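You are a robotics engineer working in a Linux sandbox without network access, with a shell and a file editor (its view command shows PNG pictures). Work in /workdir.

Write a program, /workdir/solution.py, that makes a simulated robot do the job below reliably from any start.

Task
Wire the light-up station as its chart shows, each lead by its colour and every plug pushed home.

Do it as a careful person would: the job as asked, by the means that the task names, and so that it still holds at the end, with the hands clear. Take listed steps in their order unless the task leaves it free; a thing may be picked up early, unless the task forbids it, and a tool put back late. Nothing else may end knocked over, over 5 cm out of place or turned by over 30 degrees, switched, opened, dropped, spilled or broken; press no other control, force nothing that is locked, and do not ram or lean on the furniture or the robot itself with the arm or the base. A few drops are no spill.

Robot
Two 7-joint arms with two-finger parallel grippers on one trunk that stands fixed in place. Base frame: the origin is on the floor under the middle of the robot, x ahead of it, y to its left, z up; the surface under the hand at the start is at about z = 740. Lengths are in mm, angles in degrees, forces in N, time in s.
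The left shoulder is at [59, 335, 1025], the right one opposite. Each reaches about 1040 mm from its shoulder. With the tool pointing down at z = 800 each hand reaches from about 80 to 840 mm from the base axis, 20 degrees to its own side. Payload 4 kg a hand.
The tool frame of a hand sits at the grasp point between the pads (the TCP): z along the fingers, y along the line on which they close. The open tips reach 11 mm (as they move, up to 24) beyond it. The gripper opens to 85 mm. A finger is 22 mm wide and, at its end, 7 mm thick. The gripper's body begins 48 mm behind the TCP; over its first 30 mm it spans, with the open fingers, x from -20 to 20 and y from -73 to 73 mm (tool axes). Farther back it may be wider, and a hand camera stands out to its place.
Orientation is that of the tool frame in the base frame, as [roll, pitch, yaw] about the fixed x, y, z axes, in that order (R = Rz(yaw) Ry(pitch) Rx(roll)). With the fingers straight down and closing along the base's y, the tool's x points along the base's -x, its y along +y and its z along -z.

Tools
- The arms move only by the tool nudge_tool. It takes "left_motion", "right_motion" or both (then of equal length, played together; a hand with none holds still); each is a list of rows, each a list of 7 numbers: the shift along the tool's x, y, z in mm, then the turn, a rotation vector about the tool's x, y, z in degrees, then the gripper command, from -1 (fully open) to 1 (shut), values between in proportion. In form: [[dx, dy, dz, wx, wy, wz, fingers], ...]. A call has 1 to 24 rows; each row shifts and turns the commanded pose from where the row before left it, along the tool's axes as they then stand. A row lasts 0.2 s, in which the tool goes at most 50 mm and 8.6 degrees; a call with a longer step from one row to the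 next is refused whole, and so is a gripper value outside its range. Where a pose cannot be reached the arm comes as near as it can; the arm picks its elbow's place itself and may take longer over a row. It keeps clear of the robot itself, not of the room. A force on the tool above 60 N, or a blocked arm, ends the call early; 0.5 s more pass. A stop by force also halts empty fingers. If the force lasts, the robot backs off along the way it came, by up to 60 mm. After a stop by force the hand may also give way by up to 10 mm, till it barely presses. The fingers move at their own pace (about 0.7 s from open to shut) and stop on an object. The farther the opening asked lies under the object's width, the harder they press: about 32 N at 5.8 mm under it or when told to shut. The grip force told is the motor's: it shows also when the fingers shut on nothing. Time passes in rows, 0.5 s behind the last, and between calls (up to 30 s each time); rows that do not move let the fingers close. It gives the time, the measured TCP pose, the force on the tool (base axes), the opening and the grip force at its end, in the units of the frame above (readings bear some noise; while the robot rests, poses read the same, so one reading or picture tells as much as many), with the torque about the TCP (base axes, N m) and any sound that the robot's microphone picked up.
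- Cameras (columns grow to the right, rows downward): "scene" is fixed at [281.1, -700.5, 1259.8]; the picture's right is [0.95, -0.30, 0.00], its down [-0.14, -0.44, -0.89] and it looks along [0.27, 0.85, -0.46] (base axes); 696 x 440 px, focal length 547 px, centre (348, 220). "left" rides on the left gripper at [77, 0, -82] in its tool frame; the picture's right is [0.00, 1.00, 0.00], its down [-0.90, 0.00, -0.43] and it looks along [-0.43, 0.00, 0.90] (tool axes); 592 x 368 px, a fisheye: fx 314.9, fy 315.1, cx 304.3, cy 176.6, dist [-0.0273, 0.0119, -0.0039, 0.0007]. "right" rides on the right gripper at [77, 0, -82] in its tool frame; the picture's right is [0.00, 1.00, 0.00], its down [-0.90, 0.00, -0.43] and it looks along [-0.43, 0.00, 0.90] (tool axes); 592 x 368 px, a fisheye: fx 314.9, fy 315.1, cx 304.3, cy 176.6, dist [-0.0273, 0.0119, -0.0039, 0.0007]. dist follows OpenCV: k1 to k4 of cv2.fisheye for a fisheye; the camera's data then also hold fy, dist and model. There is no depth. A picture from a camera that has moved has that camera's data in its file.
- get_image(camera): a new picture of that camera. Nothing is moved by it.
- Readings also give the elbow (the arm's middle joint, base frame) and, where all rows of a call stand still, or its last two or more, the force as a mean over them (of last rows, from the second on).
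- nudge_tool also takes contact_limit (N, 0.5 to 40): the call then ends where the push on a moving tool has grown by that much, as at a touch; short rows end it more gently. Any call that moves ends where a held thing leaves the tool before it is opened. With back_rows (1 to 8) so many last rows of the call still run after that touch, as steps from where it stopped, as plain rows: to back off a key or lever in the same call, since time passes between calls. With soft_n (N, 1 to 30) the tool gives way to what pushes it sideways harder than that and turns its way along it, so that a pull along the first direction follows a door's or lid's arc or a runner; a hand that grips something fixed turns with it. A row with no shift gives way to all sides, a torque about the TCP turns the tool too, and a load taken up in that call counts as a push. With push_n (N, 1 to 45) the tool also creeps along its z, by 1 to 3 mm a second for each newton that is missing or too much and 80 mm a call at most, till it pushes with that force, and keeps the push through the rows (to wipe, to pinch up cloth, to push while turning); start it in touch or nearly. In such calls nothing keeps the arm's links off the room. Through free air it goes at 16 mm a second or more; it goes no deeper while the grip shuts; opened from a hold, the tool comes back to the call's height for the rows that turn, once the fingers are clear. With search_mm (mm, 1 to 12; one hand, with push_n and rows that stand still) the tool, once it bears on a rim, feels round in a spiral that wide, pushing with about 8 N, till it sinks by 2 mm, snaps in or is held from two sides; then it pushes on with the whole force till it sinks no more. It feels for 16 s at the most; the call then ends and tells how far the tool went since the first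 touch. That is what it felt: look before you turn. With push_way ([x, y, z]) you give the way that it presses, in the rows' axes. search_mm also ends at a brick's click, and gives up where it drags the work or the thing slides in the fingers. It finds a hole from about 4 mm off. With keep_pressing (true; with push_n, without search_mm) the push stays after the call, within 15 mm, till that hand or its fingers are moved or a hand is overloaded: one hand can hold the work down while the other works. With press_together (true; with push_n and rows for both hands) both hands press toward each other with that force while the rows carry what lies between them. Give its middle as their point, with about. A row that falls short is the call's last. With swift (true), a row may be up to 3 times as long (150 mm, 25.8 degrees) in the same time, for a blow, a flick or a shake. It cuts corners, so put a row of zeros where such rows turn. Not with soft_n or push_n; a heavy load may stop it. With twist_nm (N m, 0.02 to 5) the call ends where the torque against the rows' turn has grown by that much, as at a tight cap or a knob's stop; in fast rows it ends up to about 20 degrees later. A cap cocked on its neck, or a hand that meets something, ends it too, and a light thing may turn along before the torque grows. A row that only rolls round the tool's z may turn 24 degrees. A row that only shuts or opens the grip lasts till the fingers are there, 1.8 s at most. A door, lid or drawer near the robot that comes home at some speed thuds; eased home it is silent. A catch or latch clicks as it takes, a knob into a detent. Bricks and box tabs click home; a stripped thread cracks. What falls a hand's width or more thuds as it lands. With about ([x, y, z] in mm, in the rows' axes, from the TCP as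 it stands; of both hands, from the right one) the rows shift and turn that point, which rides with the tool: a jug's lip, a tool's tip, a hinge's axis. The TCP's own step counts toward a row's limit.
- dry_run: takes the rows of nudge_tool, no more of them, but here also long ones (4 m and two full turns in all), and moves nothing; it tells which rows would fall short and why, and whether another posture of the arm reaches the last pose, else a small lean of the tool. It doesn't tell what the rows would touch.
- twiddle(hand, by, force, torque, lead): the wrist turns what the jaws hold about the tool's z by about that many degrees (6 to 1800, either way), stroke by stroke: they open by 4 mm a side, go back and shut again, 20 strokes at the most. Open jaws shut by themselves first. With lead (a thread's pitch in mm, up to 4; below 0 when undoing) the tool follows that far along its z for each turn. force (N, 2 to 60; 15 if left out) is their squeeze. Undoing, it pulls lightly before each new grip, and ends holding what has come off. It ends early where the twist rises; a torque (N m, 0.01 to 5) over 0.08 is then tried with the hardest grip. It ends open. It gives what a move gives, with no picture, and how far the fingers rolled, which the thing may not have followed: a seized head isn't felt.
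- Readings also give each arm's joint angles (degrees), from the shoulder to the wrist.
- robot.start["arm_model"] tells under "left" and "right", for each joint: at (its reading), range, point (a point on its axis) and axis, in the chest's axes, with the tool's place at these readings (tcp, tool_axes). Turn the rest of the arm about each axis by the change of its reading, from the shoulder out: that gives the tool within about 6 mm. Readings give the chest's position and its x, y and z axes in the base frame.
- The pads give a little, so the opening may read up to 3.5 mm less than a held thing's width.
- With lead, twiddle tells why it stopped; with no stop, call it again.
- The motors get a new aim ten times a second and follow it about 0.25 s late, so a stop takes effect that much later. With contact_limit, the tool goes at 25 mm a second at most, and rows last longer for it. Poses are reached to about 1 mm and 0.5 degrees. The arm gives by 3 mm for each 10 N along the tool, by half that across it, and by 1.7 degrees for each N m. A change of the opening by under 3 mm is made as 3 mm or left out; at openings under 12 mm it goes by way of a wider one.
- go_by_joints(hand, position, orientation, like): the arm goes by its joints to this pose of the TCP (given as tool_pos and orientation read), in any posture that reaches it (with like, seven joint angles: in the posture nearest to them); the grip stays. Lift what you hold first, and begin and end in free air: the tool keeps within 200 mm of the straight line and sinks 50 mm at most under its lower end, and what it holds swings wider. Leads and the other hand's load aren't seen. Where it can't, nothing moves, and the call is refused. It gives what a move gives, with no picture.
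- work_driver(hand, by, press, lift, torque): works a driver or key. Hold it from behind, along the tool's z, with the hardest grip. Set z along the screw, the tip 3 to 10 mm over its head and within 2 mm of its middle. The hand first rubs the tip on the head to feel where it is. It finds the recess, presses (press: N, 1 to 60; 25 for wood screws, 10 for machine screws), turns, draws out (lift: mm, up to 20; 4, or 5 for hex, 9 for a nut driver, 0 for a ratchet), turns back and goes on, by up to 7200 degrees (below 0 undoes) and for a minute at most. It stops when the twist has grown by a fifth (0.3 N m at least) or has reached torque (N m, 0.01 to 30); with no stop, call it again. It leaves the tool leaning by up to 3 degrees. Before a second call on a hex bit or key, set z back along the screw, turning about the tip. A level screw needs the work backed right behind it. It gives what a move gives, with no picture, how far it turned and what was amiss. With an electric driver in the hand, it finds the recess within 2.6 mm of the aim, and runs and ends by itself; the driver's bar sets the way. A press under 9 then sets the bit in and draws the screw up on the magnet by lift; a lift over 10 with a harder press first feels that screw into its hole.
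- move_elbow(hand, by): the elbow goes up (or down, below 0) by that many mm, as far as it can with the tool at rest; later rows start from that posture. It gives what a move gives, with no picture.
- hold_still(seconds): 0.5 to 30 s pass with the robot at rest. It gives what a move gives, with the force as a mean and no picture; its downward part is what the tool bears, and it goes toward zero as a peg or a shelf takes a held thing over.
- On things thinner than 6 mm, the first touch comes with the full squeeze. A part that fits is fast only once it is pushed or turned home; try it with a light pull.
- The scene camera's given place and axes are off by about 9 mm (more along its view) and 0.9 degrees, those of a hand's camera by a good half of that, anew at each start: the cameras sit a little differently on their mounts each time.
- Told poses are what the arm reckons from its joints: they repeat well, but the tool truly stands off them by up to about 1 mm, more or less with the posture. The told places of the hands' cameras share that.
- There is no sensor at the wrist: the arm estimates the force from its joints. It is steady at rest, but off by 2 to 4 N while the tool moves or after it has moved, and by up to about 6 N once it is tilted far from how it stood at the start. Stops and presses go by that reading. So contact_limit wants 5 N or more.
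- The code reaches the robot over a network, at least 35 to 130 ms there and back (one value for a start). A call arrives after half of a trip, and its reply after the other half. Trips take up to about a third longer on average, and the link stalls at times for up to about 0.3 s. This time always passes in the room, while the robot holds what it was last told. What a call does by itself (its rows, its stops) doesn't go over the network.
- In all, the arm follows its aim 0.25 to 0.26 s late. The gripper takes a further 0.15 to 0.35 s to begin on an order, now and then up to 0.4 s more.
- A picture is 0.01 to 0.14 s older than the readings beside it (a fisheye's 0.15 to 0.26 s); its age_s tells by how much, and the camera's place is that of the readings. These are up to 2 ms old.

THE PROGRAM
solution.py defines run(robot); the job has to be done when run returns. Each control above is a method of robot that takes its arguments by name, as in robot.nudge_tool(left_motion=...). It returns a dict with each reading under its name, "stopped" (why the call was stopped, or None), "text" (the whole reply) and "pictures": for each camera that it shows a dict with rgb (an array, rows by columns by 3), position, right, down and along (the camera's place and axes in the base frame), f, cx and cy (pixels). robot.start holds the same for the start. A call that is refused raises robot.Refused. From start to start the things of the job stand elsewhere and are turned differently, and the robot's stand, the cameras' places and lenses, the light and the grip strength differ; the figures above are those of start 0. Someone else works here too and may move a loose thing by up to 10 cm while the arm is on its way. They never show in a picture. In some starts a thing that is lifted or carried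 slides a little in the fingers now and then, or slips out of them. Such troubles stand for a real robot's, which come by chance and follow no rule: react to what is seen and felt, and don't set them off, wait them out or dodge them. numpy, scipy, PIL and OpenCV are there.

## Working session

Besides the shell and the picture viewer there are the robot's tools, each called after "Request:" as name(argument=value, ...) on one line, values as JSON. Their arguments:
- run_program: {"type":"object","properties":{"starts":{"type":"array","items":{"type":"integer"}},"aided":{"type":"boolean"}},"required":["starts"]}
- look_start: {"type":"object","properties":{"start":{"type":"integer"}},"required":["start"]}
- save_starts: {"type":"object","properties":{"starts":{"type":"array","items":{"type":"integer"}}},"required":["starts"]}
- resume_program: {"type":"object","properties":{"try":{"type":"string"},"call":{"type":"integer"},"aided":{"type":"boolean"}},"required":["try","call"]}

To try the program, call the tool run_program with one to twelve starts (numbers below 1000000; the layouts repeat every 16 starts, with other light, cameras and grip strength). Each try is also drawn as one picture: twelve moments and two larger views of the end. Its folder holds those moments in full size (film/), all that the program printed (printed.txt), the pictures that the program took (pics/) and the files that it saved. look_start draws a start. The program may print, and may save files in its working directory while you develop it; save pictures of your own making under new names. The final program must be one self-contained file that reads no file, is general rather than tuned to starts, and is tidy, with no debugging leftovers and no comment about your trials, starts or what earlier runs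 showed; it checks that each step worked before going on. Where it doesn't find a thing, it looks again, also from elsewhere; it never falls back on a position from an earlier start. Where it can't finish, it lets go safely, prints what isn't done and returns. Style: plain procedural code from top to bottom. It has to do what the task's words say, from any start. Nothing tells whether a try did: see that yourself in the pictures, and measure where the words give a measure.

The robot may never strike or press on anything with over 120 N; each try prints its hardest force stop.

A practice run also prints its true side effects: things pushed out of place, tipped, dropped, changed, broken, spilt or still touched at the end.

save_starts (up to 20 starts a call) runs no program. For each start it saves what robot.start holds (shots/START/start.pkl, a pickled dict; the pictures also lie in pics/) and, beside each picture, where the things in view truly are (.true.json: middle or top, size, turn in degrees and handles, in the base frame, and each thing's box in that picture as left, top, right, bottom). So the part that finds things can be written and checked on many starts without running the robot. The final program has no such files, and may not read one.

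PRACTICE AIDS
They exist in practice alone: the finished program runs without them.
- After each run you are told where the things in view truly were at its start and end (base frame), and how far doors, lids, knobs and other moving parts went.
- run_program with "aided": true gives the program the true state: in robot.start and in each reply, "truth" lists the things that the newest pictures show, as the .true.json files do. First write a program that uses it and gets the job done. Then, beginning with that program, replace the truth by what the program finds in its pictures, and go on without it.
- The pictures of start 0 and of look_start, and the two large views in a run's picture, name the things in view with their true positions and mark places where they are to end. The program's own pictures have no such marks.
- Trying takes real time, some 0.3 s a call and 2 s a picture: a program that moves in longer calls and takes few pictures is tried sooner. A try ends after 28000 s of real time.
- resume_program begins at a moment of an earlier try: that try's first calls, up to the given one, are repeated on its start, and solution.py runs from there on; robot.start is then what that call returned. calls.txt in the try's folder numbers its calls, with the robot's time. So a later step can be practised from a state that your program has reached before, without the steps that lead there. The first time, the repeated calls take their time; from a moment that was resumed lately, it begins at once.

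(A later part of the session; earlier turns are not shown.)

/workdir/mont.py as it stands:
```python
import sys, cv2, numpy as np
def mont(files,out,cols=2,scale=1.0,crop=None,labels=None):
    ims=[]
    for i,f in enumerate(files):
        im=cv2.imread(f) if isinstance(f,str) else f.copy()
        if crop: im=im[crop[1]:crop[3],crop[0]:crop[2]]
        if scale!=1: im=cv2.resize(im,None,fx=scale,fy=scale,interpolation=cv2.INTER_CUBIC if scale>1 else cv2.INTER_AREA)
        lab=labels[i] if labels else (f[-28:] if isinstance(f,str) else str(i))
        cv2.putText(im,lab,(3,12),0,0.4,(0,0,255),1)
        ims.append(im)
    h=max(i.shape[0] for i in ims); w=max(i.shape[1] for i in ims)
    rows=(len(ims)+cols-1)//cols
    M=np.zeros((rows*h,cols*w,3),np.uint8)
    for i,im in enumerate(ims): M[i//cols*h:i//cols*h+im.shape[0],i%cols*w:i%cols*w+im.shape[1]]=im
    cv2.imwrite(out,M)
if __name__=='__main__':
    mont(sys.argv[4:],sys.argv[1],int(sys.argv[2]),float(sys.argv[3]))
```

Request:
run_program(starts=[0], aided=true)

```text
start 0: the program ran to its end; ended at 284 s after 266 calls; force stops 0; side effects: none; picture: runs/004_start0/film.png
truly, at the start (base frame, mm): red lead middle [613.0, -26.0, 742.0]; red plug middle [619.0, 176.0, 746.0], turned -2.0 degrees; red plug middle [607.0, -227.0, 746.0], turned 178.0 degrees; blue lead middle [532.0, -34.0, 744.0]; blue plug middle [537.0, 166.0, 746.0], turned -4.0 degrees; blue plug middle [527.0, -235.0, 745.0], turned 176.0 degrees; black lead middle [541.0, 62.0, 742.0]; black plug middle [598.0, 252.0, 746.0], turned -13.0 degrees; black plug middle [505.0, -134.0, 746.0], turned 179.0 degrees; yellow lead middle [466.0, 35.0, 742.0]; yellow plug middle [462.0, 238.0, 746.0],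 turned 1.0 degrees; yellow plug middle [469.0, -168.0, 746.0], turned -179.0 degrees; green lead middle [419.0, 46.0, 742.0]; green plug middle [401.0, 249.0, 745.0], turned 5.0 degrees; green plug middle [435.0, -157.0, 745.0], turned -175.0 degrees; brass guide plate middle [500.0, -445.0, 744.0], turned -86.0 degrees
truly, at the end (base frame, mm): red lead middle [613.0, -26.0, 742.0]; red plug middle [619.0, 176.0, 746.0], turned -2.0 degrees; red plug middle [607.0, -227.0, 746.0], turned 178.0 degrees; blue lead middle [539.0, -111.0, 761.0]; blue plug middle [646.0, -66.0, 776.0], turned -90.0 degrees; blue plug middle [550.0, -240.0, 750.0], turned 63.0 degrees; black lead middle [538.0, 162.0, 759.0]; black plug middle [646.0, 217.0, 776.0], turned -90.0 degrees; black plug middle [642.0, 110.0, 776.0], turned -90.0 degrees; yellow lead middle [564.0, -109.0, 769.0]; yellow plug middle [648.0, -22.0, 776.0], turned -90.0 degrees; yellow plug middle [636.0, -178.0, 747.0], turned 167.0 degrees; green lead middle [566.0, -113.0, 776.0]; green plug middle [648.0, 22.0, 776.0], turned -89.0 degrees; green plug middle [648.0, -256.0, 776.0], turned -91.0 degrees; brass guide plate middle [500.0, -445.0, 744.0], turned -86.0 degrees
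] F [-10.3, 2.5, 0.8] T [-0.33, 0.26, 0.13] 10.8 32.1 []
   242.5 [643.8, 21.9, 796.0] [179.6, -0.4, -180.0] F [-14.3, 3.4, 2.1] T [-0.31, 0.25, 0.19] 10.8 31.8 []
   243.7 [643.9, 21.9, 796.0] [179.4, -0.6, -180.0] F [-18.3, 5.7, 3.6] T [-0.27, 0.27, 0.21] 10.8 31.4 []
   245.1 [644.0, 22.0, 796.3] [179.5, -0.6, -180.0] F [0.3, 1.6, 0.8] T [-0.48, 0.15, 0.13] 20.8 0.0 []
{'name': 'green plug', 'centre': [434.0, -154.0, 745.0], 'size': [11.0, 11.0, 51.0], 'yaw': -155.0, 'tilt': 90, 'foot_top_z': [740.0, 751.0]}
   254.1 [431.8, -149.3, 766.3] [-179.8, -0.2, 114.7] F [0.3, 0.6, -0.6] T [-0.01, 0.14, 0.0] 24.8 0.0 []
   255.3 [431.8, -149.4, 766.3] [-179.8, -0.2, 114.7] F [0.1, 0.5, -0.5] T [-0.01, 0.14, 0.0] 10.8 32.0 []
   261.9 [621.2, -256.3, 796.7] [180.0, -0.1, 179.8] F [0.7, -1.2, 0.1] T [0.19, 0.31, 0.0] 11.2 31.8 []
   263.3 [626.6, -256.0, 796.8] [-179.9, 0.3, -179.7] F [0.7, 0.5, -1.2] T [-0.02, 0.29, -0.01] 11.2 31.7 []
   264.4 [628.5, -256.4, 796.7] [-179.9, 0.2, -179.7] F [-0.8, 0.7, 0.1] T [-0.08, 0.11, 0.02] 11.2 31.8 []
   265.6 [630.9, -255.7, 796.8] [-179.9, 0.2, -179.7] F [-0.3, -1.2, -0.2] T [0.21, 0.13, -0.03] 10.8 31.6 []
   266.8 [632.3, -256.5, 796.5] [-179.9, 0.2, -179.7] F [-1.6, -0.3, -1.9] T [0.08, 0.16, -0.08] 10.8 31.4 []
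   267.9 [633.9, -256.3, 796.6] [-179.8, 0.1, -179.8] F [-3.8, -1.3, 0.2] T [0.09, 0.06, -0.1] 10.8 32.0 []
   269.1 [635.9, -256.2, 796.5] [-179.8, 0.1, -179.7] F [-3.1, 0.0, -0.8] T [-0.11, 0.13, -0.17] 10.8 31.8 []
   270.3 [637.5, -256.3, 796.8] [-179.8, 0.0, -179.7] F [-5.1, -0.9, -0.3] T [-0.06, 0.15, -0.17] 10.8 31.5 []
   271.4 [638.0, -256.4, 796.6] [-179.8, -0.1, -179.7] F [-6.8, -2.0, 0.2] T [0.11, 0.18, -0.15] 10.8 31.5 []
   272.6 [639.2, -256.3, 796.9] [-179.8, -0.2, -179.8] F [-9.0, -3.1, 1.0] T [0.15, 0.26, -0.18] 10.8 31.8 []
   273.8 [641.2, -256.2, 796.9] [-179.8, -0.2, -179.8] F [-7.9, -1.3, 2.1] T [-0.05, 0.4, -0.11] 10.8 31.7 []
   274.9 [642.9, -256.1, 796.7] [-179.8, -0.3, -179.7] F [-7.6, -1.1, 0.7] T [-0.06, 0.41, -0.11] 10.8 31.8 ['heard: snap']
   276.1 [643.6, -256.2, 796.8] [-179.8, -0.4, -179.8] F [-11.5, -0.2, 1.6] T [-0.19, 0.43, -0.16] 10.8 32.1 []
   277.3 [643.7, -256.2, 796.9] [-179.8, -0.6, -179.8] F [-16.1, -0.2, 2.5] T [-0.16, 0.44, -0.21] 10.8 31.7 []
   278.4 [643.7, -256.1, 797.0] [-179.7, -0.8, -179.7] F [-21.0, -1.1, 3.8] T [-0.19, 0.51, -0.24] 11.2 32.1 []
   280.3 [643.8, -256.2, 797.0] [-179.7, -0.8, -179.8] F [1.7, 1.1, -1.5] T [-0.14, 0.31, -0.03] 20.8 0.0 []
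```

```bash
cd /workdir; cat runs/004_start0/printed.txt | cut -c1-150 | head -140; python3 mont.py v/a.png 3 1 runs/004_start0/?z.png
```

```text
{'name': 'blue plug', 'centre': [537.0, 166.0, 746.0], 'size': [20.0, 11.0, 46.0], 'yaw': -4.0, 'tilt': 89, 'foot_top_z': [740.0, 751.0]}
   10.4 [537.3, 163.1, 765.1] [179.8, -0.2, -93.8] F [2.5, 1.6, 1.6] T [-0.27, 0.44, 0.19] 34.0 0.0 []
   11.6 [537.3, 163.1, 765.2] [179.8, -0.2, -93.8] F [2.4, 1.6, 1.8] T [-0.28, 0.44, 0.2] 20.0 32.0 []
   17.3 [626.0, -66.9, 794.9] [-179.9, -0.2, -179.7] F [2.3, 1.6, 0.0] T [-0.39, 0.56, 0.09] 20.0 32.0 []
   18.6 [632.0, -66.5, 795.6] [-179.9, -0.1, -179.7] F [0.6, 2.7, 0.8] T [-0.43, 0.08, -0.02] 20.0 32.2 []
   19.8 [634.1, -66.3, 796.1] [-179.9, -0.1, -179.7] F [0.1, 2.2, 0.4] T [-0.41, 0.04, 0.04] 20.0 32.0 []
   21.0 [635.3, -66.9, 795.9] [-179.9, -0.2, -179.7] F [-2.2, 3.2, 0.5] T [-0.52, -0.03, 0.06] 20.0 32.1 []
   22.1 [636.0, -66.7, 795.9] [180.0, -0.3, -179.7] F [-3.8, 3.1, 1.1] T [-0.41, 0.09, 0.02] 20.0 31.9 []
   23.3 [636.9, -66.7, 795.7] [180.0, -0.5, -179.7] F [-7.1, 4.8, 1.5] T [-0.27, 0.08, 0.05] 20.0 31.9 []
   24.5 [637.4, -66.5, 795.8] [179.9, -0.7, -179.7] F [-10.1, 5.5, 2.1] T [-0.23, 0.07, 0.05] 20.0 31.8 []
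   25.6 [638.4, -66.5, 796.1] [179.8, -0.7, -179.7] F [-10.4, 5.2, 1.5] T [-0.28, 0.13, 0.18] 20.0 32.0 []
   26.8 [639.5, -66.5, 796.0] [179.8, -0.9, -179.7] F [-13.9, 6.8, 3.2] T [-0.25, 0.21, 0.18] 20.0 31.4 []
   28.0 [643.3, -66.5, 796.0] [179.8, -0.7, -179.7] F [-10.0, 6.4, 3.4] T [-0.25, 0.26, 0.04] 20.0 31.9 ['heard: snap']
   29.1 [643.4, -66.4, 796.0] [179.8, -0.6, -179.9] F [-12.3, 6.2, 2.8] T [-0.2, 0.33, 0.01] 20.0 32.1 []
   30.3 [643.4, -66.4, 796.0] [179.7, -0.8, 179.9] F [-16.2, 8.3, 3.8] T [-0.18, 0.32, -0.03] 20.0 31.9 []
   31.5 [643.5, -66.4, 796.1] [179.6, -1.0, 179.8] F [-21.0, 10.0, 4.9] T [-0.15, 0.36, 0.0] 20.0 31.5 []
   32.7 [643.6, -66.5, 796.1] [179.5, -1.2, 179.9] F [-24.7, 10.8, 6.0] T [-0.13, 0.38, 0.08] 20.0 31.5 []
   33.8 [643.8, -66.5, 796.1] [179.3, -1.5, 179.9] F [-27.3, 12.2, 7.7] T [-0.17, 0.45, 0.1] 20.0 31.8 []
   35.9 [643.8, -66.5, 796.2] [179.3, -1.5, 179.9] F [0.9, 1.6, -0.1] T [-0.35, 0.16, -0.04] 30.0 0.0 []
{'name': 'blue plug', 'centre': [545.0, -232.0, 750.0], 'size': [20.0, 11.0, 46.0], 'yaw': 35.0, 'tilt': 90, 'foot_top_z': [740.0, 760.0]}
   46.3 [503.0, -263.5, 883.5] [-179.5, 0.0, -110.2] F [-0.1, -0.6, -0.3] T [0.19, 0.16, -0.05] 34.4 0.1 ['right hand out of reach, approached as far 
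   47.7 [503.0, -263.4, 883.5] [-179.5, 0.0, -110.2] F [0.1, -0.7, -0.5] T [0.2, 0.18, -0.04] 0.0 25.7 []
   52.7 [626.0, -130.0, 913.6] [179.8, 0.0, -179.9] F [1.3, 0.8, -0.7] T [-0.1, 0.38, -0.13] 0.0 25.9 []
   54.0 [632.3, -130.6, 914.0] [179.8, 0.0, -180.0] F [1.4, 0.6, -1.1] T [-0.04, 0.43, -0.2] 0.0 26.0 []
   55.2 [634.3, -130.3, 913.8] [179.8, 0.0, -180.0] F [-0.3, 0.5, -1.5] T [-0.04, 0.16, -0.23] 0.0 25.4 []
   56.4 [636.4, -131.0, 914.0] [179.8, 0.0, -180.0] F [-0.1, 0.7, 0.1] T [-0.01, 0.16, -0.23] 0.0 25.7 []
   57.5 [638.5, -130.7, 914.0] [179.8, 0.0, -180.0] F [0.6, -0.2, 1.3] T [0.09, 0.27, -0.26] 0.0 25.9 []
   58.7 [640.7, -130.2, 913.7] [179.8, 0.0, -180.0] F [1.6, -1.0, -0.3] T [0.19, 0.44, -0.23] 0.0 25.5 []
   59.9 [642.3, -130.9, 914.1] [179.8, 0.0, -180.0] F [1.1, -2.3, -1.9] T [0.36, 0.4, -0.25] 0.0 26.1 []
   61.0 [644.4, -130.2, 913.9] [179.8, 0.0, -180.0] F [1.5, -1.3, 0.0] T [0.24, 0.5, -0.27] 0.0 25.6 []
   62.2 [646.0, -130.9, 914.0] [179.8, 0.0, -180.0] F [1.0, -0.4, 0.6] T [0.11, 0.42, -0.29] 0.0 26.0 []
   63.4 [648.0, -130.5, 913.8] [179.7, 0.0, -180.0] F [1.0, 0.6, -1.4] T [-0.08, 0.4, -0.33] 0.0 25.3 []
   64.5 [650.4, -130.4, 914.0] [179.8, 0.0, -180.0] F [0.0, -0.3, -0.1] T [0.04, 0.25, -0.31] 0.0 25.2 []
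   65.7 [652.2, -131.0, 913.9] [179.8, 0.0, -180.0] F [1.2, -1.0, -0.4] T [0.17, 0.42, -0.32] 0.0 25.6 []
   66.8 [654.7, -130.5, 913.9] [179.8, 0.0, -180.0] F [-0.1, -1.7, -0.7] T [0.27, 0.2, -0.34] 0.0 25.5 []
   68.0 [656.3, -131.1, 913.6] [179.8, 0.0, -180.0] F [-0.1, 0.8, -0.4] T [-0.06, 0.16, -0.34] 0.0 26.0 []
   69.2 [658.6, -130.6, 913.9] [179.8, 0.0, -180.0] F [0.9, -1.3, 0.8] T [0.21, 0.3, -0.32] 0.0 26.3 []
   70.6 [658.6, -130.6, 913.9] [179.8, 0.0, -180.0] F [1.1, -1.2, 0.7] T [0.2, 0.31, -0.32] 30.0 0.0 []
{'name': 'black plug', 'centre': [598.0, 252.0, 746.0], 'size': [12.0, 12.0, 46.0], 'yaw': -13.0, 'tilt': 90, 'foot_top_z': [740.0, 752.0]}
   79.3 [597.5, 249.8, 765.5] [-180.0, 0.0, -103.2] F [1.3, 0.7, 1.6] T [-0.11, 0.27, 0.03] 26.0 0.1 []
   80.5 [597.6, 249.8, 765.5] [-180.0, 0.0, -103.2] F [1.4, 0.7, 1.5] T [-0.08, 0.32, 0.0] 12.0 31.5 []
   86.1 [626.1, 217.3, 795.9] [179.9, -0.1, 179.8] F [1.5, 1.0, -1.0] T [-0.19, 0.21, -0.05] 12.0 31.8 []
   87.4 [631.6, 217.1, 796.1] [179.9, -0.1, 179.8] F [1.2, 1.6, -0.8] T [-0.36, 0.27, -0.13] 12.0 32.3 []
   88.6 [633.9, 217.4, 796.0] [179.9, -0.1, 179.8] F [1.8, 1.1, -1.0] T [-0.14, 0.31, 0.0] 12.0 31.9 []
   89.8 [635.2, 217.0, 795.5] [179.9, -0.3, 179.8] F [-1.7, 0.6, -0.4] T [-0.19, 0.35, 0.01] 12.0 32.0 []
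   90.9 [635.8, 217.0, 795.5] [179.9, -0.4, 179.8] F [-3.4, 0.6, 0.9] T [-0.14, 0.41, 0.05] 12.0 31.9 []
   92.1 [636.8, 217.1, 795.7] [179.8, -0.6, 179.8] F [-5.9, 1.4, 0.9] T [-0.2, 0.29, 0.0] 12.0 32.0 []
   93.2 [637.8, 217.0, 795.7] [179.8, -0.7, 179.8] F [-8.7, 1.4, 1.2] T [-0.24, 0.26, -0.03] 12.0 32.2 []
   94.4 [638.3, 216.9, 795.7] [179.8, -0.9, 179.8] F [-12.0, 1.7, 2.1] T [-0.15, 0.25, 0.06] 12.0 31.7 []
   95.6 [638.8, 217.0, 795.8] [179.8, -1.0, 179.7] F [-14.1, 1.2, 2.9] T [-0.15, 0.27, 0.07] 12.0 32.1 []
   96.8 [639.5, 217.1, 796.0] [179.7, -1.3, 179.7] F [-16.9, 2.3, 3.4] T [-0.24, 0.25, 0.15] 12.0 32.3 []
   97.9 [639.9, 217.2, 796.0] [179.7, -1.5, 179.8] F [-19.9, 3.0, 4.3] T [-0.22, 0.29, 0.15] 12.0 32.0 []
   99.1 [644.1, 216.7, 795.8] [179.8, -1.2, 179.7] F [-16.7, 2.1, 4.6] T [-0.33, 0.16, -0.03] 12.0 31.4 ['heard: snap']
   100.2 [644.1, 216.7, 795.8] [179.7, -1.3, 179.9] F [-20.9, 3.2, 6.1] T [-0.32, 0.13, 0.03] 12.0 31.6 []
   101.4 [644.2, 216.6, 795.8] [179.6, -1.5, 179.8] F [-25.0, 3.5, 7.3] T [-0.3, 0.16, 0.04] 12.0 32.0 []
   102.6 [644.5, 216.6, 795.7] [179.6, -1.9, 179.7] F [-28.8, 3.3, 8.1] T [-0.21, 0.3, 0.04] 12.0 32.0 []
   104.7 [644.5, 216.7, 795.7] [179.6, -1.9, 179.8] F [0.0, 0.8, -0.8] T [-0.26, 0.02, -0.09] 22.0 0.1 []
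{'name': 'black plug', 'centre': [499.0, -121.0, 746.0], 'size': [12.0, 12.0, 46.0], 'yaw': 175.0, 'tilt': 90, 'foot_top_z': [740.0, 752.0]}
   113.3 [499.9, -117.8, 767.2] [179.7, -0.1, 84.9] F [0.2, 0.7, 1.7] T [0.13, 0.06, 0.05] 26.0 0.2 []
   114.5 [501.4, -119.0, 767.8] [179.3, -0.1, 84.9] F [2.4, -1.2, 4.6] T [0.26, 0.0, -0.03] 12.4 31.9 []
   121.2 [626.5, 109.8, 797.3] [-179.7, 0.0, 179.6] F [0.9, -1.2, -0.4] T [0.22, 0.32, -0.02] 12.0 32.3 []
   122.6 [632.3, 110.2, 797.3] [-179.7, 0.0, 179.7] F [-0.2, -0.2, 1.0] T [0.08, 0.17, 0.05] 12.0 31.5 []
   123.7 [634.5, 110.0, 797.7] [-179.7, 0.0, 179.6] F [2.0, -0.8, -2.2] T [0.2, 0.51, -0.07] 12.0 31.8 []
   124.9 [635.4, 110.1, 797.8] [-179.7, -0.1, 179.7] F [-2.4, -0.4, 0.1] T [0.11, 0.24, -0.06] 12.0 32.2 []
   126.1 [636.5, 110.3, 797.7] [-179.5, -0.3, 179.7] F [-3.9, -3.2, -0.2] T [0.2, 0.4, -0.11] 12.0 32.0 []
   127.2 [637.3, 110.2, 797.6] [-179.5, -0.4, 179.7] F [-8.3, -3.0, 0.3] T [0.09, 0.16, -0.15] 12.0 31.9 []
   128.4 [637.9, 110.3, 797.8] [-179.6, -0.5, 179.8] F [-9.5, -2.8, 1.3] T [0.07, 0.29, -0.12] 12.0 31.3 []
   129.6 [638.3, 110.2, 797.8] [-179.7, -0.5, 179.9] F [-12.4, -3.9, 1.3] T [0.05, 0.2, -0.14] 12.0 31.3 []
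   130.7 [638.6, 110.0, 797.6] [-179.7, -0.5, 180.0] F [-12.8, -3.3, 0.8] T [-0.03, 0.39, -0.13] 12.0 31.6 []
   131.9 [638.8, 109.9, 797.6] [-179.8, -0.5, 180.0] F [-14.2, -3.5, 1.1] T [-0.02, 0.43, -0.13] 12.0 31.8 []
   132.7 [638.8, 109.9, 797.6] [-179.8, -0.5, 180.0] F [-14.3, -3.4, 1.0] T [-0.04, 0.42, -0.13] 12.0 31.8 ['right hand out of reach, approached as fa
   133.8 [639.3, 110.0, 797.8] [-179.7, -0.4, -179.7] F [-16.2, -4.9, 2.9] T [0.03, 0.53, -0.12] 12.0 31.6 []
   135.0 [639.8, 110.0, 797.7] [180.0, -0.4, 180.0] F [-19.0, -4.3, 3.1] T [-0.26, 0.49, -0.13] 12.0 31.6 []
   136.1 [639.9, 109.8, 797.8] [179.9, -0.4, -179.9] F [-19.5, -5.0, 2.2] T [-0.18, 0.59, -0.13] 12.0 31.8 []
   136.9 [639.9, 109.8, 797.8] [179.9, -0.4, -179.9] F [-19.5, -5.0, 2.4] T [-0.17, 0.58, -0.13] 12.0 31.8 ['right hand out of reach, approached as fa
   139.0 [640.0, 109.8, 798.0] [179.9, -0.4, -179.9] F [1.9, 1.1, -0.9] T [-0.2, 0.46, -0.04] 22.0 0.1 []
{'name': 'yellow plug', 'centre': [462.0, 238.0, 746.0], 'size': [15.0, 12.0, 50.0], 'yaw': 1.0, 'tilt': 90, 'foot_top_z': [740.0, 752.0]}
   149.1 [461.8, 233.4, 765.4] [180.0, 0.0, -89.0] F [2.0, 1.6, 0.3] T [-0.15, 0.49, 0.1] 28.8 0.0 []
   150.5 [461.8, 233.4, 765.5] [-179.9, 0.0, -89.0] F [2.1, 1.6, 0.5] T [-0.14, 0.49, 0.11] 14.8 31.9 []
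   156.4 [622.3, -21.8, 794.8] [179.7, 0.1, 179.7] F [0.7, 1.0, 0.2] T [-0.36, 0.14, -0.01] 15.2 31.6 []
   157.7 [628.2, -21.6, 795.1] [179.7, 0.1, 179.7] F [1.5, 1.0, -0.5] T [-0.04, 0.24, 0.0] 15.2 32.2 []
   158.9 [630.5, -21.1, 794.8] [179.7, 0.1, 179.7] F [0.4, 1.5, -0.2] T [-0.56, 0.21, 0.05] 15.2 31.5 []
   160.1 [632.5, -21.7, 795.4] [179.7, 0.2, 179.6] F [0.4, 2.4, 1.1] T [-0.5, 0.14, 0.03] 15.2 31.9 []
   161.2 [633.2, -21.8, 795.3] [179.8, 0.1, 179.6] F [-1.8, 1.3, 2.9] T [-0.48, 0.17, 0.06] 15.2 32.1 []
   162.4 [635.0, -22.0, 795.5] [179.7, 0.1, 179.6] F [-3.7, 2.4, 3.2] T [-0.48, 0.04, -0.02] 15.2 32.3 []
   163.6 [636.9, -22.0, 795.5] [179.7, 0.1, 179.6] F [-3.5, 1.9, 2.4] T [-0.37, 0.07, -0.09] 15.2 31.1 []
   164.7 [638.0, -22.0, 795.5] [179.6, -0.1, 179.6] F [-5.3, 2.2, 2.6] T [-0.22, 0.07, 0.04] 15.2 31.7 []
   165.9 [638.7, -21.9, 795.7] [179.6, -0.2, 179.5] F [-7.7, 1.9, 2.7] T [-0.19, -0.03, 0.04] 15.2 31.6 []
   167.1 [639.7, -22.1, 795.7] [179.6, -0.3, 179.6] F [-9.2, 3.2, 3.7] T [-0.2, -0.04, 0.07] 14.8 31.8 []
   168.2 [642.0, -22.2, 795.7] [179.6, -0.3, 179.5] F [-8.8, 3.2, 3.8] T [-0.23, 0.01, 0.05] 14.8 32.1 []
   169.4 [643.9, -22.1, 795.9] [179.6, -0.3, 179.5] F [-9.4, 3.3, 3.6] T [-0.28, -0.05, 0.03] 14.8 31.7 ['heard: snap']
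   170.6 [644.0, -22.1, 796.0] [179.9, -0.7, 179.6] F [-13.2, 3.8, 4.4] T [-0.39, -0.12, 0.23] 14.8 32.1 []
   171.7 [644.1, -22.1, 796.1] [179.8, -0.9, 179.7] F [-17.4, 5.9, 5.4] T [-0.38, -0.08, 0.29] 15.2 31.6 []
   172.9 [644.2, -22.2, 796.1] [179.7, -1.1, 179.6] F [-21.6, 7.0, 6.3] T [-0.35, -0.05, 0.29] 15.2 31.8 []
   175.0 [644.2, -22.1, 796.2] [179.8, -1.1, 179.7] F [-0.2, 1.7, -1.5] T [-0.38, -0.14, 0.09] 24.8 0.1 []
{'name': 'yellow plug', 'centre': [482.0, -164.0, 747.0], 'size': [15.0, 12.0, 50.0], 'yaw': -143.0, 'tilt': 90, 'foot_top_z': [740.0, 755.0]}
   184.6 [479.1, -160.6, 767.2] [179.9, 0.1, 127.1] F [0.0, -0.2, 2.1] T [0.13, 0.29, -0.1] 28.8 0.0 []
   185.9 [479.1, -160.6, 766.4] [179.9, 0.1, 127.0] F [-0.1, 0.0, 0.5] T [0.32, 0.37, 0.0] 12.0 31.9 []
   192.2 [621.9, -171.8, 797.3] [179.7, 0.3, 179.7] F [1.8, 0.3, -1.4] T [0.12, 0.46, -0.09] 12.0 32.0 []
   193.5 [627.7, -171.6, 797.3] [179.7, 0.3, 179.7] F [1.1, -0.8, -1.1] T [0.16, 0.33, -0.11] 12.0 31.6 []
   194.7 [629.8, -172.1, 797.1] [179.7, 0.3, 179.7] F [2.0, 0.1, -0.8] T [0.05, 0.46, -0.08] 12.0 31.0 []
   195.8 [630.2, -171.6, 797.2] [179.7, 0.2, 179.7] F [-1.2, -0.1, -0.1] T [-0.02, 0.37, -0.07] 12.0 30.9 []
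   197.0 [630.3, -171.6, 797.3] [179.8, -0.2, 179.9] F [-7.1, -1.1, 1.7] T [-0.01, 0.31, -0.09] 12.0 31.7 []
   198.2 [630.1, -171.6, 797.5] [179.9, -0.4, -180.0] F [-11.0, -1.4, 2.4] T [0.01, 0.32, -0.09] 12.0 32.2 []
   199.3 [630.1, -171.6, 797.6] [179.9, -0.6, 180.0] F [-15.3, -3.3, 4.2] T [0.07, 0.47, -0.12] 12.0 31.5 []
   200.5 [630.2, -171.4, 797.5] [180.0, -0.8, 180.0] F [-21.1, -4.7, 6.6] T [0.04, 0.46, -0.14] 12.0 31.4 []
   201.7 [630.3, -171.4, 797.5] [-180.0, -1.1, -179.9] F [-24.3, -3.6, 5.4] T [-0.11, 0.61, -0.14] 12.0 32.0 []
   202.8 [631.0, -171.3, 796.7] [-179.9, -1.4, -179.9] F [-28.4, -4.2, 5.7] T [-0.14, 0.55, -0.15] 12.0 31.3 []
   204.0 [631.5, -171.3, 796.2] [-179.9, -1.6, -179.9] F [-30.7, -5.0, 4.6] T [-0.01, 0.57, -0.14] 12.0 31.4 []
   205.2 [633.0, -171.3, 794.0] [-179.9, -1.8, -179.8] F [-31.0, -7.0, 2.6] T [0.24, 0.62, -0.11] 12.0 31.9 []
   206.3 [634.0, -171.2, 792.4] [-179.9, -1.9, -179.8] F [-30.4, -5.1, 1.0] T [-0.04, 0.77, -0.06] 12.0 31.8 []
   207.5 [636.1, -171.2, 790.7] [-179.9, -1.9, -179.8] F [-32.7, -4.3, -1.9] T [-0.1, 0.38, -0.1] 12.0 32.1 []
   208.7 [637.5, -171.3, 789.4] [-179.9, -2.0, -179.8] F [-30.8, -5.4, -4.0] T [0.05, 0.63, -0.11] 12.0 31.3 []
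   210.3 [637.5, -171.3, 789.5] [-179.9, -2.0, -179.8] F [0.9, -1.2, 0.4] T [0.21, 0.24, 0.0] 24.8 0.0 []
{'name': 'green plug', 'centre': [401.0, 249.0, 745.0], 'size': [11.0, 11.0, 51.0], 'yaw': 5.0, 'tilt': 90, 'foot_top_z': [740.0, 751.0]}
   219.9 [401.5, 243.2, 765.5] [-180.0, -0.3, -85.3] F [1.3, 1.2, 0.8] T [-0.45, 0.38, 0.11] 24.8 0.0 []
   221.3 [401.9, 243.7, 765.6] [179.9, -0.3, -85.4] F [2.0, 1.9, -0.6] T [-0.43, 0.35, -0.08] 10.8 30.8 []
   227.2 [621.6, 22.7, 796.5] [-179.9, 0.0, -179.7] F [0.4, -0.2, 1.2] T [0.01, 0.18, 0.05] 11.2 31.7 []
   228.5 [626.9, 23.0, 796.7] [-179.9, 0.0, -179.7] F [0.2, 1.3, -0.1] T [-0.44, -0.08, 0.05] 11.2 31.5 []
   229.7 [628.8, 22.3, 796.6] [-179.9, 0.0, -179.7] F [1.2, 1.3, -0.3] T [-0.43, 0.26, 0.17] 11.2 32.5 []
   230.8 [630.8, 22.6, 796.7] [-179.9, -0.1, -179.8] F [0.9, 1.2, -1.1] T [-0.54, 0.16, 0.12] 11.2 32.1 []
   232.0 [632.7, 21.7, 795.6] [179.9, 0.2, -180.0] F [-0.4, 0.2, -2.6] T [-0.54, 0.42, 0.23] 10.8 31.5 []
   233.2 [633.9, 22.0, 795.8] [179.9, 0.2, -180.0] F [-1.7, 0.0, -2.1] T [-0.47, 0.37, 0.07] 10.8 31.9 []
   234.3 [636.1, 21.8, 795.7] [179.9, 0.2, -179.9] F [-1.0, -0.5, -2.8] T [-0.33, 0.4, -0.12] 10.8 31.9 []
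   235.5 [637.0, 22.0, 795.6] [179.8, 0.1, -179.9] F [-2.2, 0.5, -2.2] T [-0.44, 0.38, -0.05] 10.8 31.4 []
   236.7 [638.5, 21.9, 795.8] [179.8, 0.0, -179.9] F [-4.7, 1.2, -0.9] T [-0.48, 0.3, -0.02] 10.8 31.6 []
   237.8 [639.2, 21.9, 796.1] [179.8, -0.1, -179.9] F [-6.6, 2.0, -0.6] T [-0.53, 0.3, 0.05] 10.8 32.0 []
   239.0 [641.4, 21.9, 796.0] [179.8, -0.1, -180.0] F [-6.5, 1.9, -0.1] T [-0.51, 0.41, 0.13] 10.8 31.5 []
   240.2 [643.3, 21.7, 795.7] [179.7, -0.2, -179.9] F [-7.7, 2.1, 0.3] T [-0.53, 0.42, 0.12] 10.8 32.1 ['heard: snap']
   241.3 [643.8, 22.0, 795.9] [179.7, -0.2, -180.0] F [-10.3, 2.5, 0.8] T [-0.33, 0.26, 0.13] 10.8 32.1 []
   242.5 [643.8, 21.9, 796.0] [179.6, -0.4, -180.0] F [-14.3, 3.4, 2.1] T [-0.31, 0.25, 0.19] 10.8 31.8 []
   243.7 [643.9, 21.9, 796.0] [179.4, -0.6, -180.0] F [-18.3, 5.7, 3.6] T [-0.27, 0.27, 0.21] 10.8 31.4 []
   245.1 [644.0, 22.0, 796.3] [179.5, -0.6, -180.0] F [0.3, 1.6, 0.8] T [-0.48, 0.15, 0.13] 20.8 0.0 []
{'name': 'green plug', 'centre': [434.0, -154.0, 745.0], 'size': [11.0, 11.0, 51.0], 'yaw': -155.0, 'tilt': 90, 'foot_top_z': [740.0, 751.0]}
   254.1 [431.8, -149.3, 766.3] [-179.8, -0.2, 114.7] F [0.3, 0.6, -0.6] T [-0.01, 0.14, 0.0] 24.8 0.0 []
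   255.3 [431.8, -149.4, 766.3] [-179.8, -0.2, 114.7] F [0.1, 0.5, -0.5] T [-0.01, 0.14, 0.0] 10.8 32.0 []
   261.9 [621.2, -256.3, 796.7] [180.0, -0.1, 179.8] F [0.7, -1.2, 0.1] T [0.19, 0.31, 0.0] 11.2 31.8 []
   263.3 [626.6, -256.0, 796.8] [-179.9, 0.3, -179.7] F [0.7, 0.5, -1.2] T [-0.02, 0.29, -0.01] 11.2 31.7 []
   264.4 [628.5, -256.4, 796.7] [-179.9, 0.2, -179.7] F [-0.8, 0.7, 0.1] T [-0.08, 0.11, 0.02] 11.2 31.8 []
   265.6 [630.9, -255.7, 796.8] [-179.9, 0.2, -179.7] F [-0.3, -1.2, -0.2] T [0.21, 0.13, -0.03] 10.8 31.6 []
```

View /workdir/v/a.png

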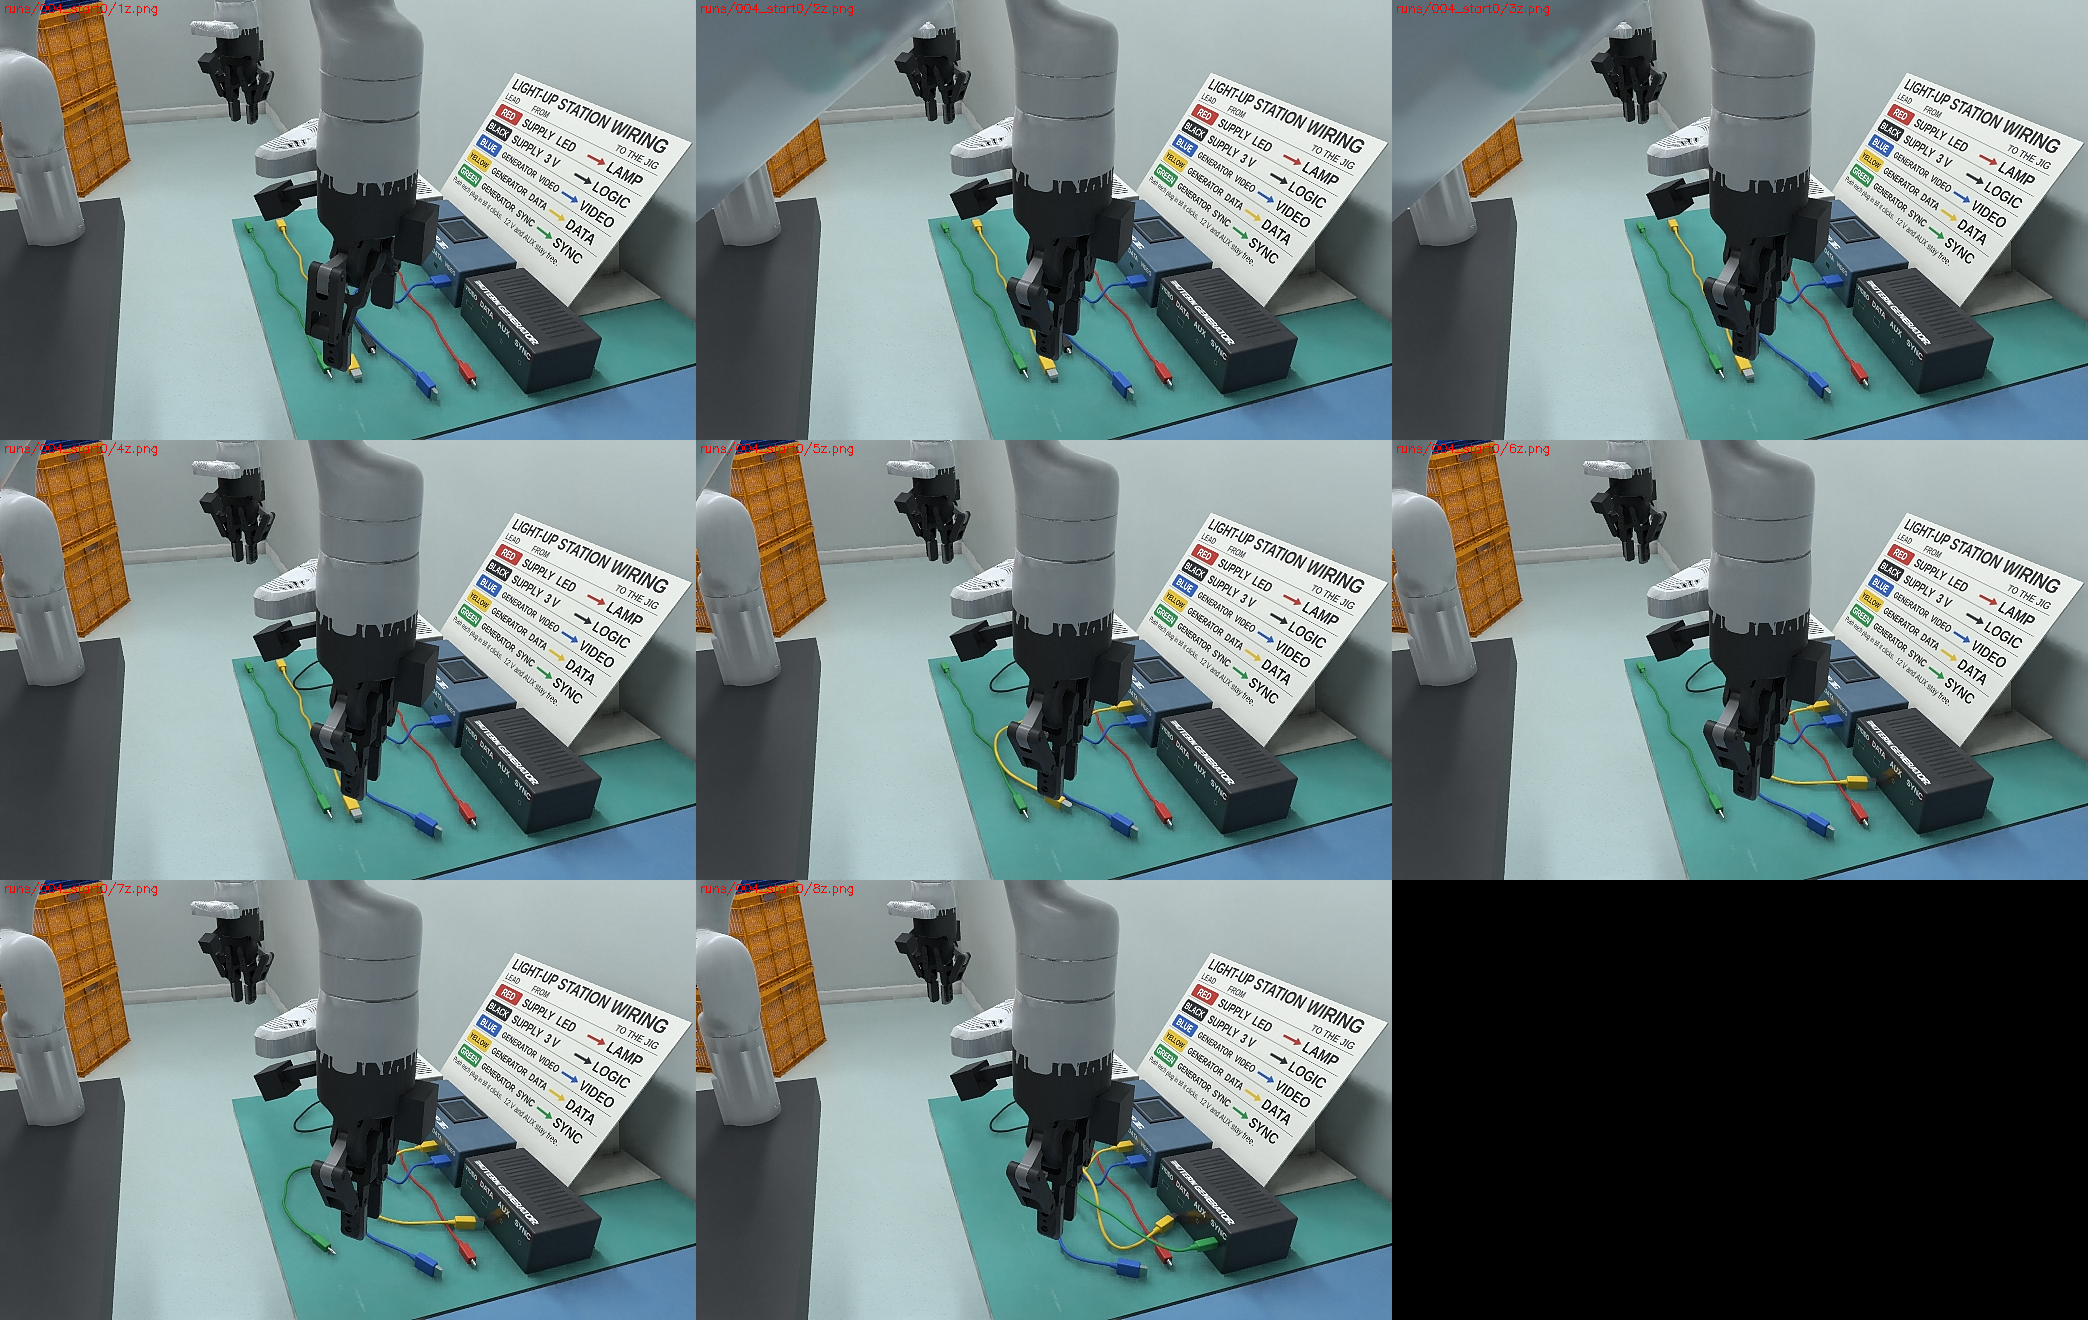

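```bash
cd /workdir; python3 mont.py v/a.png 4 0.85 runs/004_start0/{0,2,3,5,6}{a,b,c,f}.png
```

```text
(no output)
```

View /workdir/v/a.png

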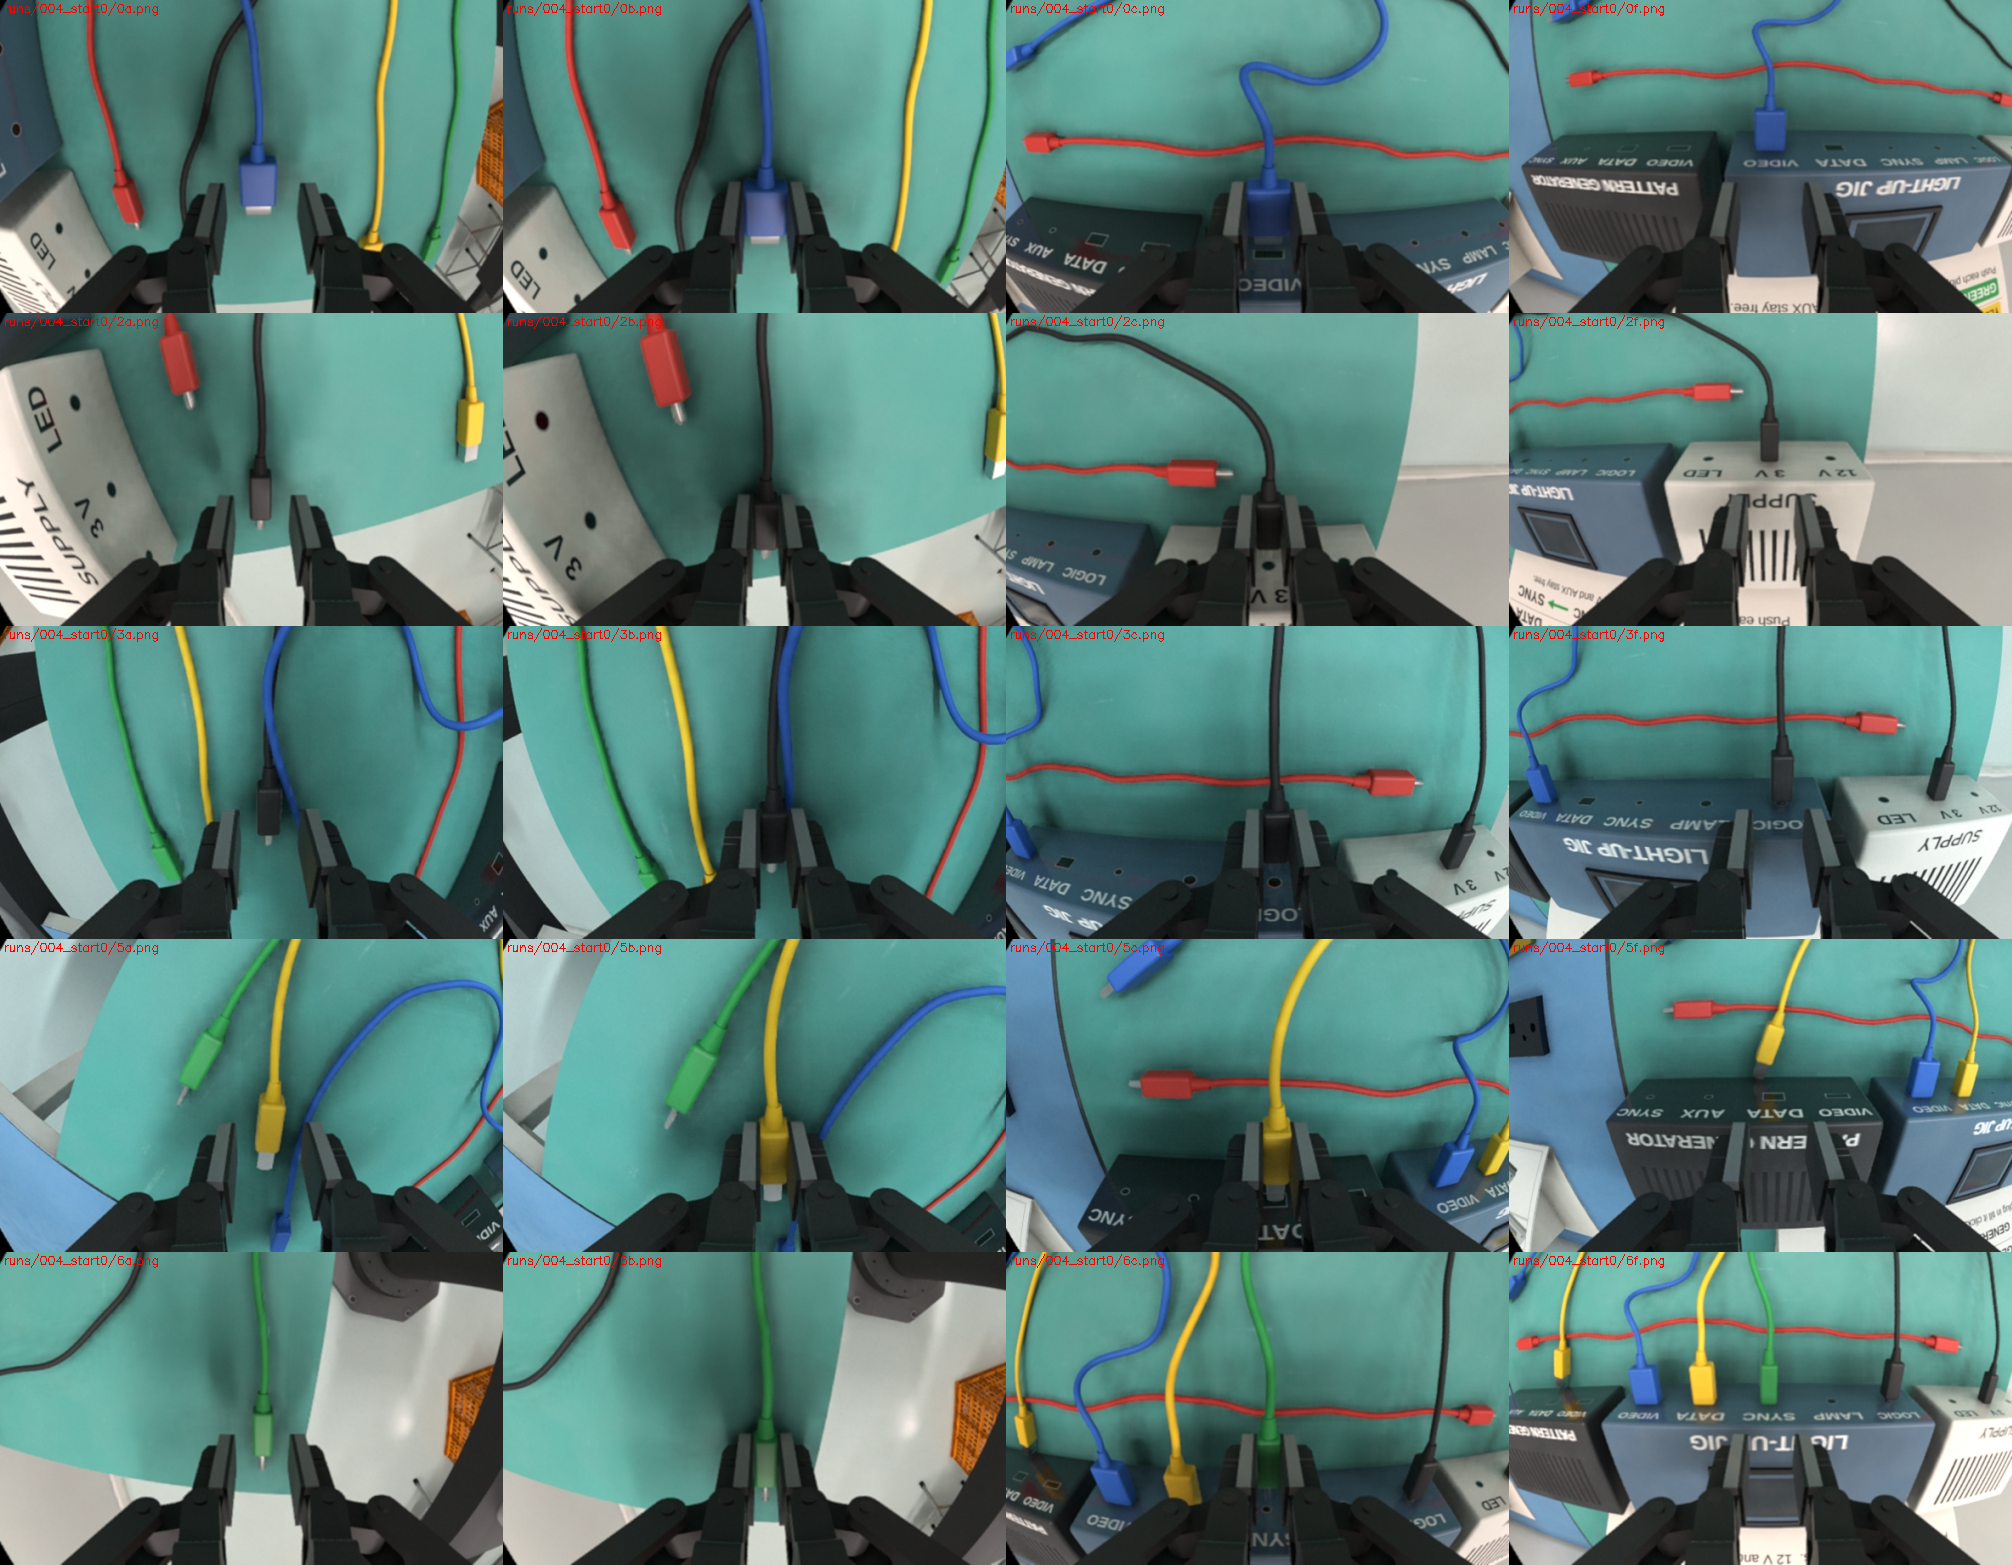

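Request:
save_starts(starts=[16,17,18,19,20,21,22,23,24,25,26,27,28,29,30,31,32,33,34,35])

```text
shots/16: start.pkl, pics/000_scene.true.json, pics/000_right.true.json, pics/000_left.true.json
shots/17: start.pkl, pics/000_scene.true.json, pics/000_right.true.json, pics/000_left.true.json
shots/18: start.pkl, pics/000_scene.true.json, pics/000_right.true.json, pics/000_left.true.json
shots/19: start.pkl, pics/000_scene.true.json, pics/000_right.true.json, pics/000_left.true.json
shots/20: start.pkl, pics/000_scene.true.json, pics/000_right.true.json, pics/000_left.true.json
shots/21: start.pkl, pics/000_scene.true.json, pics/000_right.true.json, pics/000_left.true.json
shots/22: start.pkl, pics/000_scene.true.json, pics/000_right.true.json, pics/000_left.true.json
shots/23: start.pkl, pics/000_scene.true.json, pics/000_right.true.json, pics/000_left.true.json
shots/24: start.pkl, pics/000_scene.true.json, pics/000_right.true.json, pics/000_left.true.json
shots/25: start.pkl, pics/000_scene.true.json, pics/000_right.true.json, pics/000_left.true.json
shots/26: start.pkl, pics/000_scene.true.json, pics/000_right.true.json, pics/000_left.true.json
shots/27: start.pkl, pics/000_scene.true.json, pics/000_right.true.json, pics/000_left.true.json
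shots/28: start.pkl, pics/000_scene.true.json, pics/000_right.true.json, pics/000_left.true.json
shots/29: start.pkl, pics/000_scene.true.json, pics/000_right.true.json, pics/000_left.true.json
shots/30: start.pkl, pics/000_scene.true.json, pics/000_right.true.json, pics/000_left.true.json
shots/31: start.pkl, pics/000_scene.true.json, pics/000_right.true.json, pics/000_left.true.json
shots/32: start.pkl, pics/000_scene.true.json, pics/000_right.true.json, pics/000_left.true.json
shots/33: start.pkl, pics/000_scene.true.json, pics/000_right.true.json, pics/000_left.true.json
shots/34: start.pkl, pics/000_scene.true.json, pics/000_right.true.json, pics/000_left.true.json
shots/35: start.pkl, pics/000_scene.true.json, pics/000_right.true.json, pics/000_left.true.json
```

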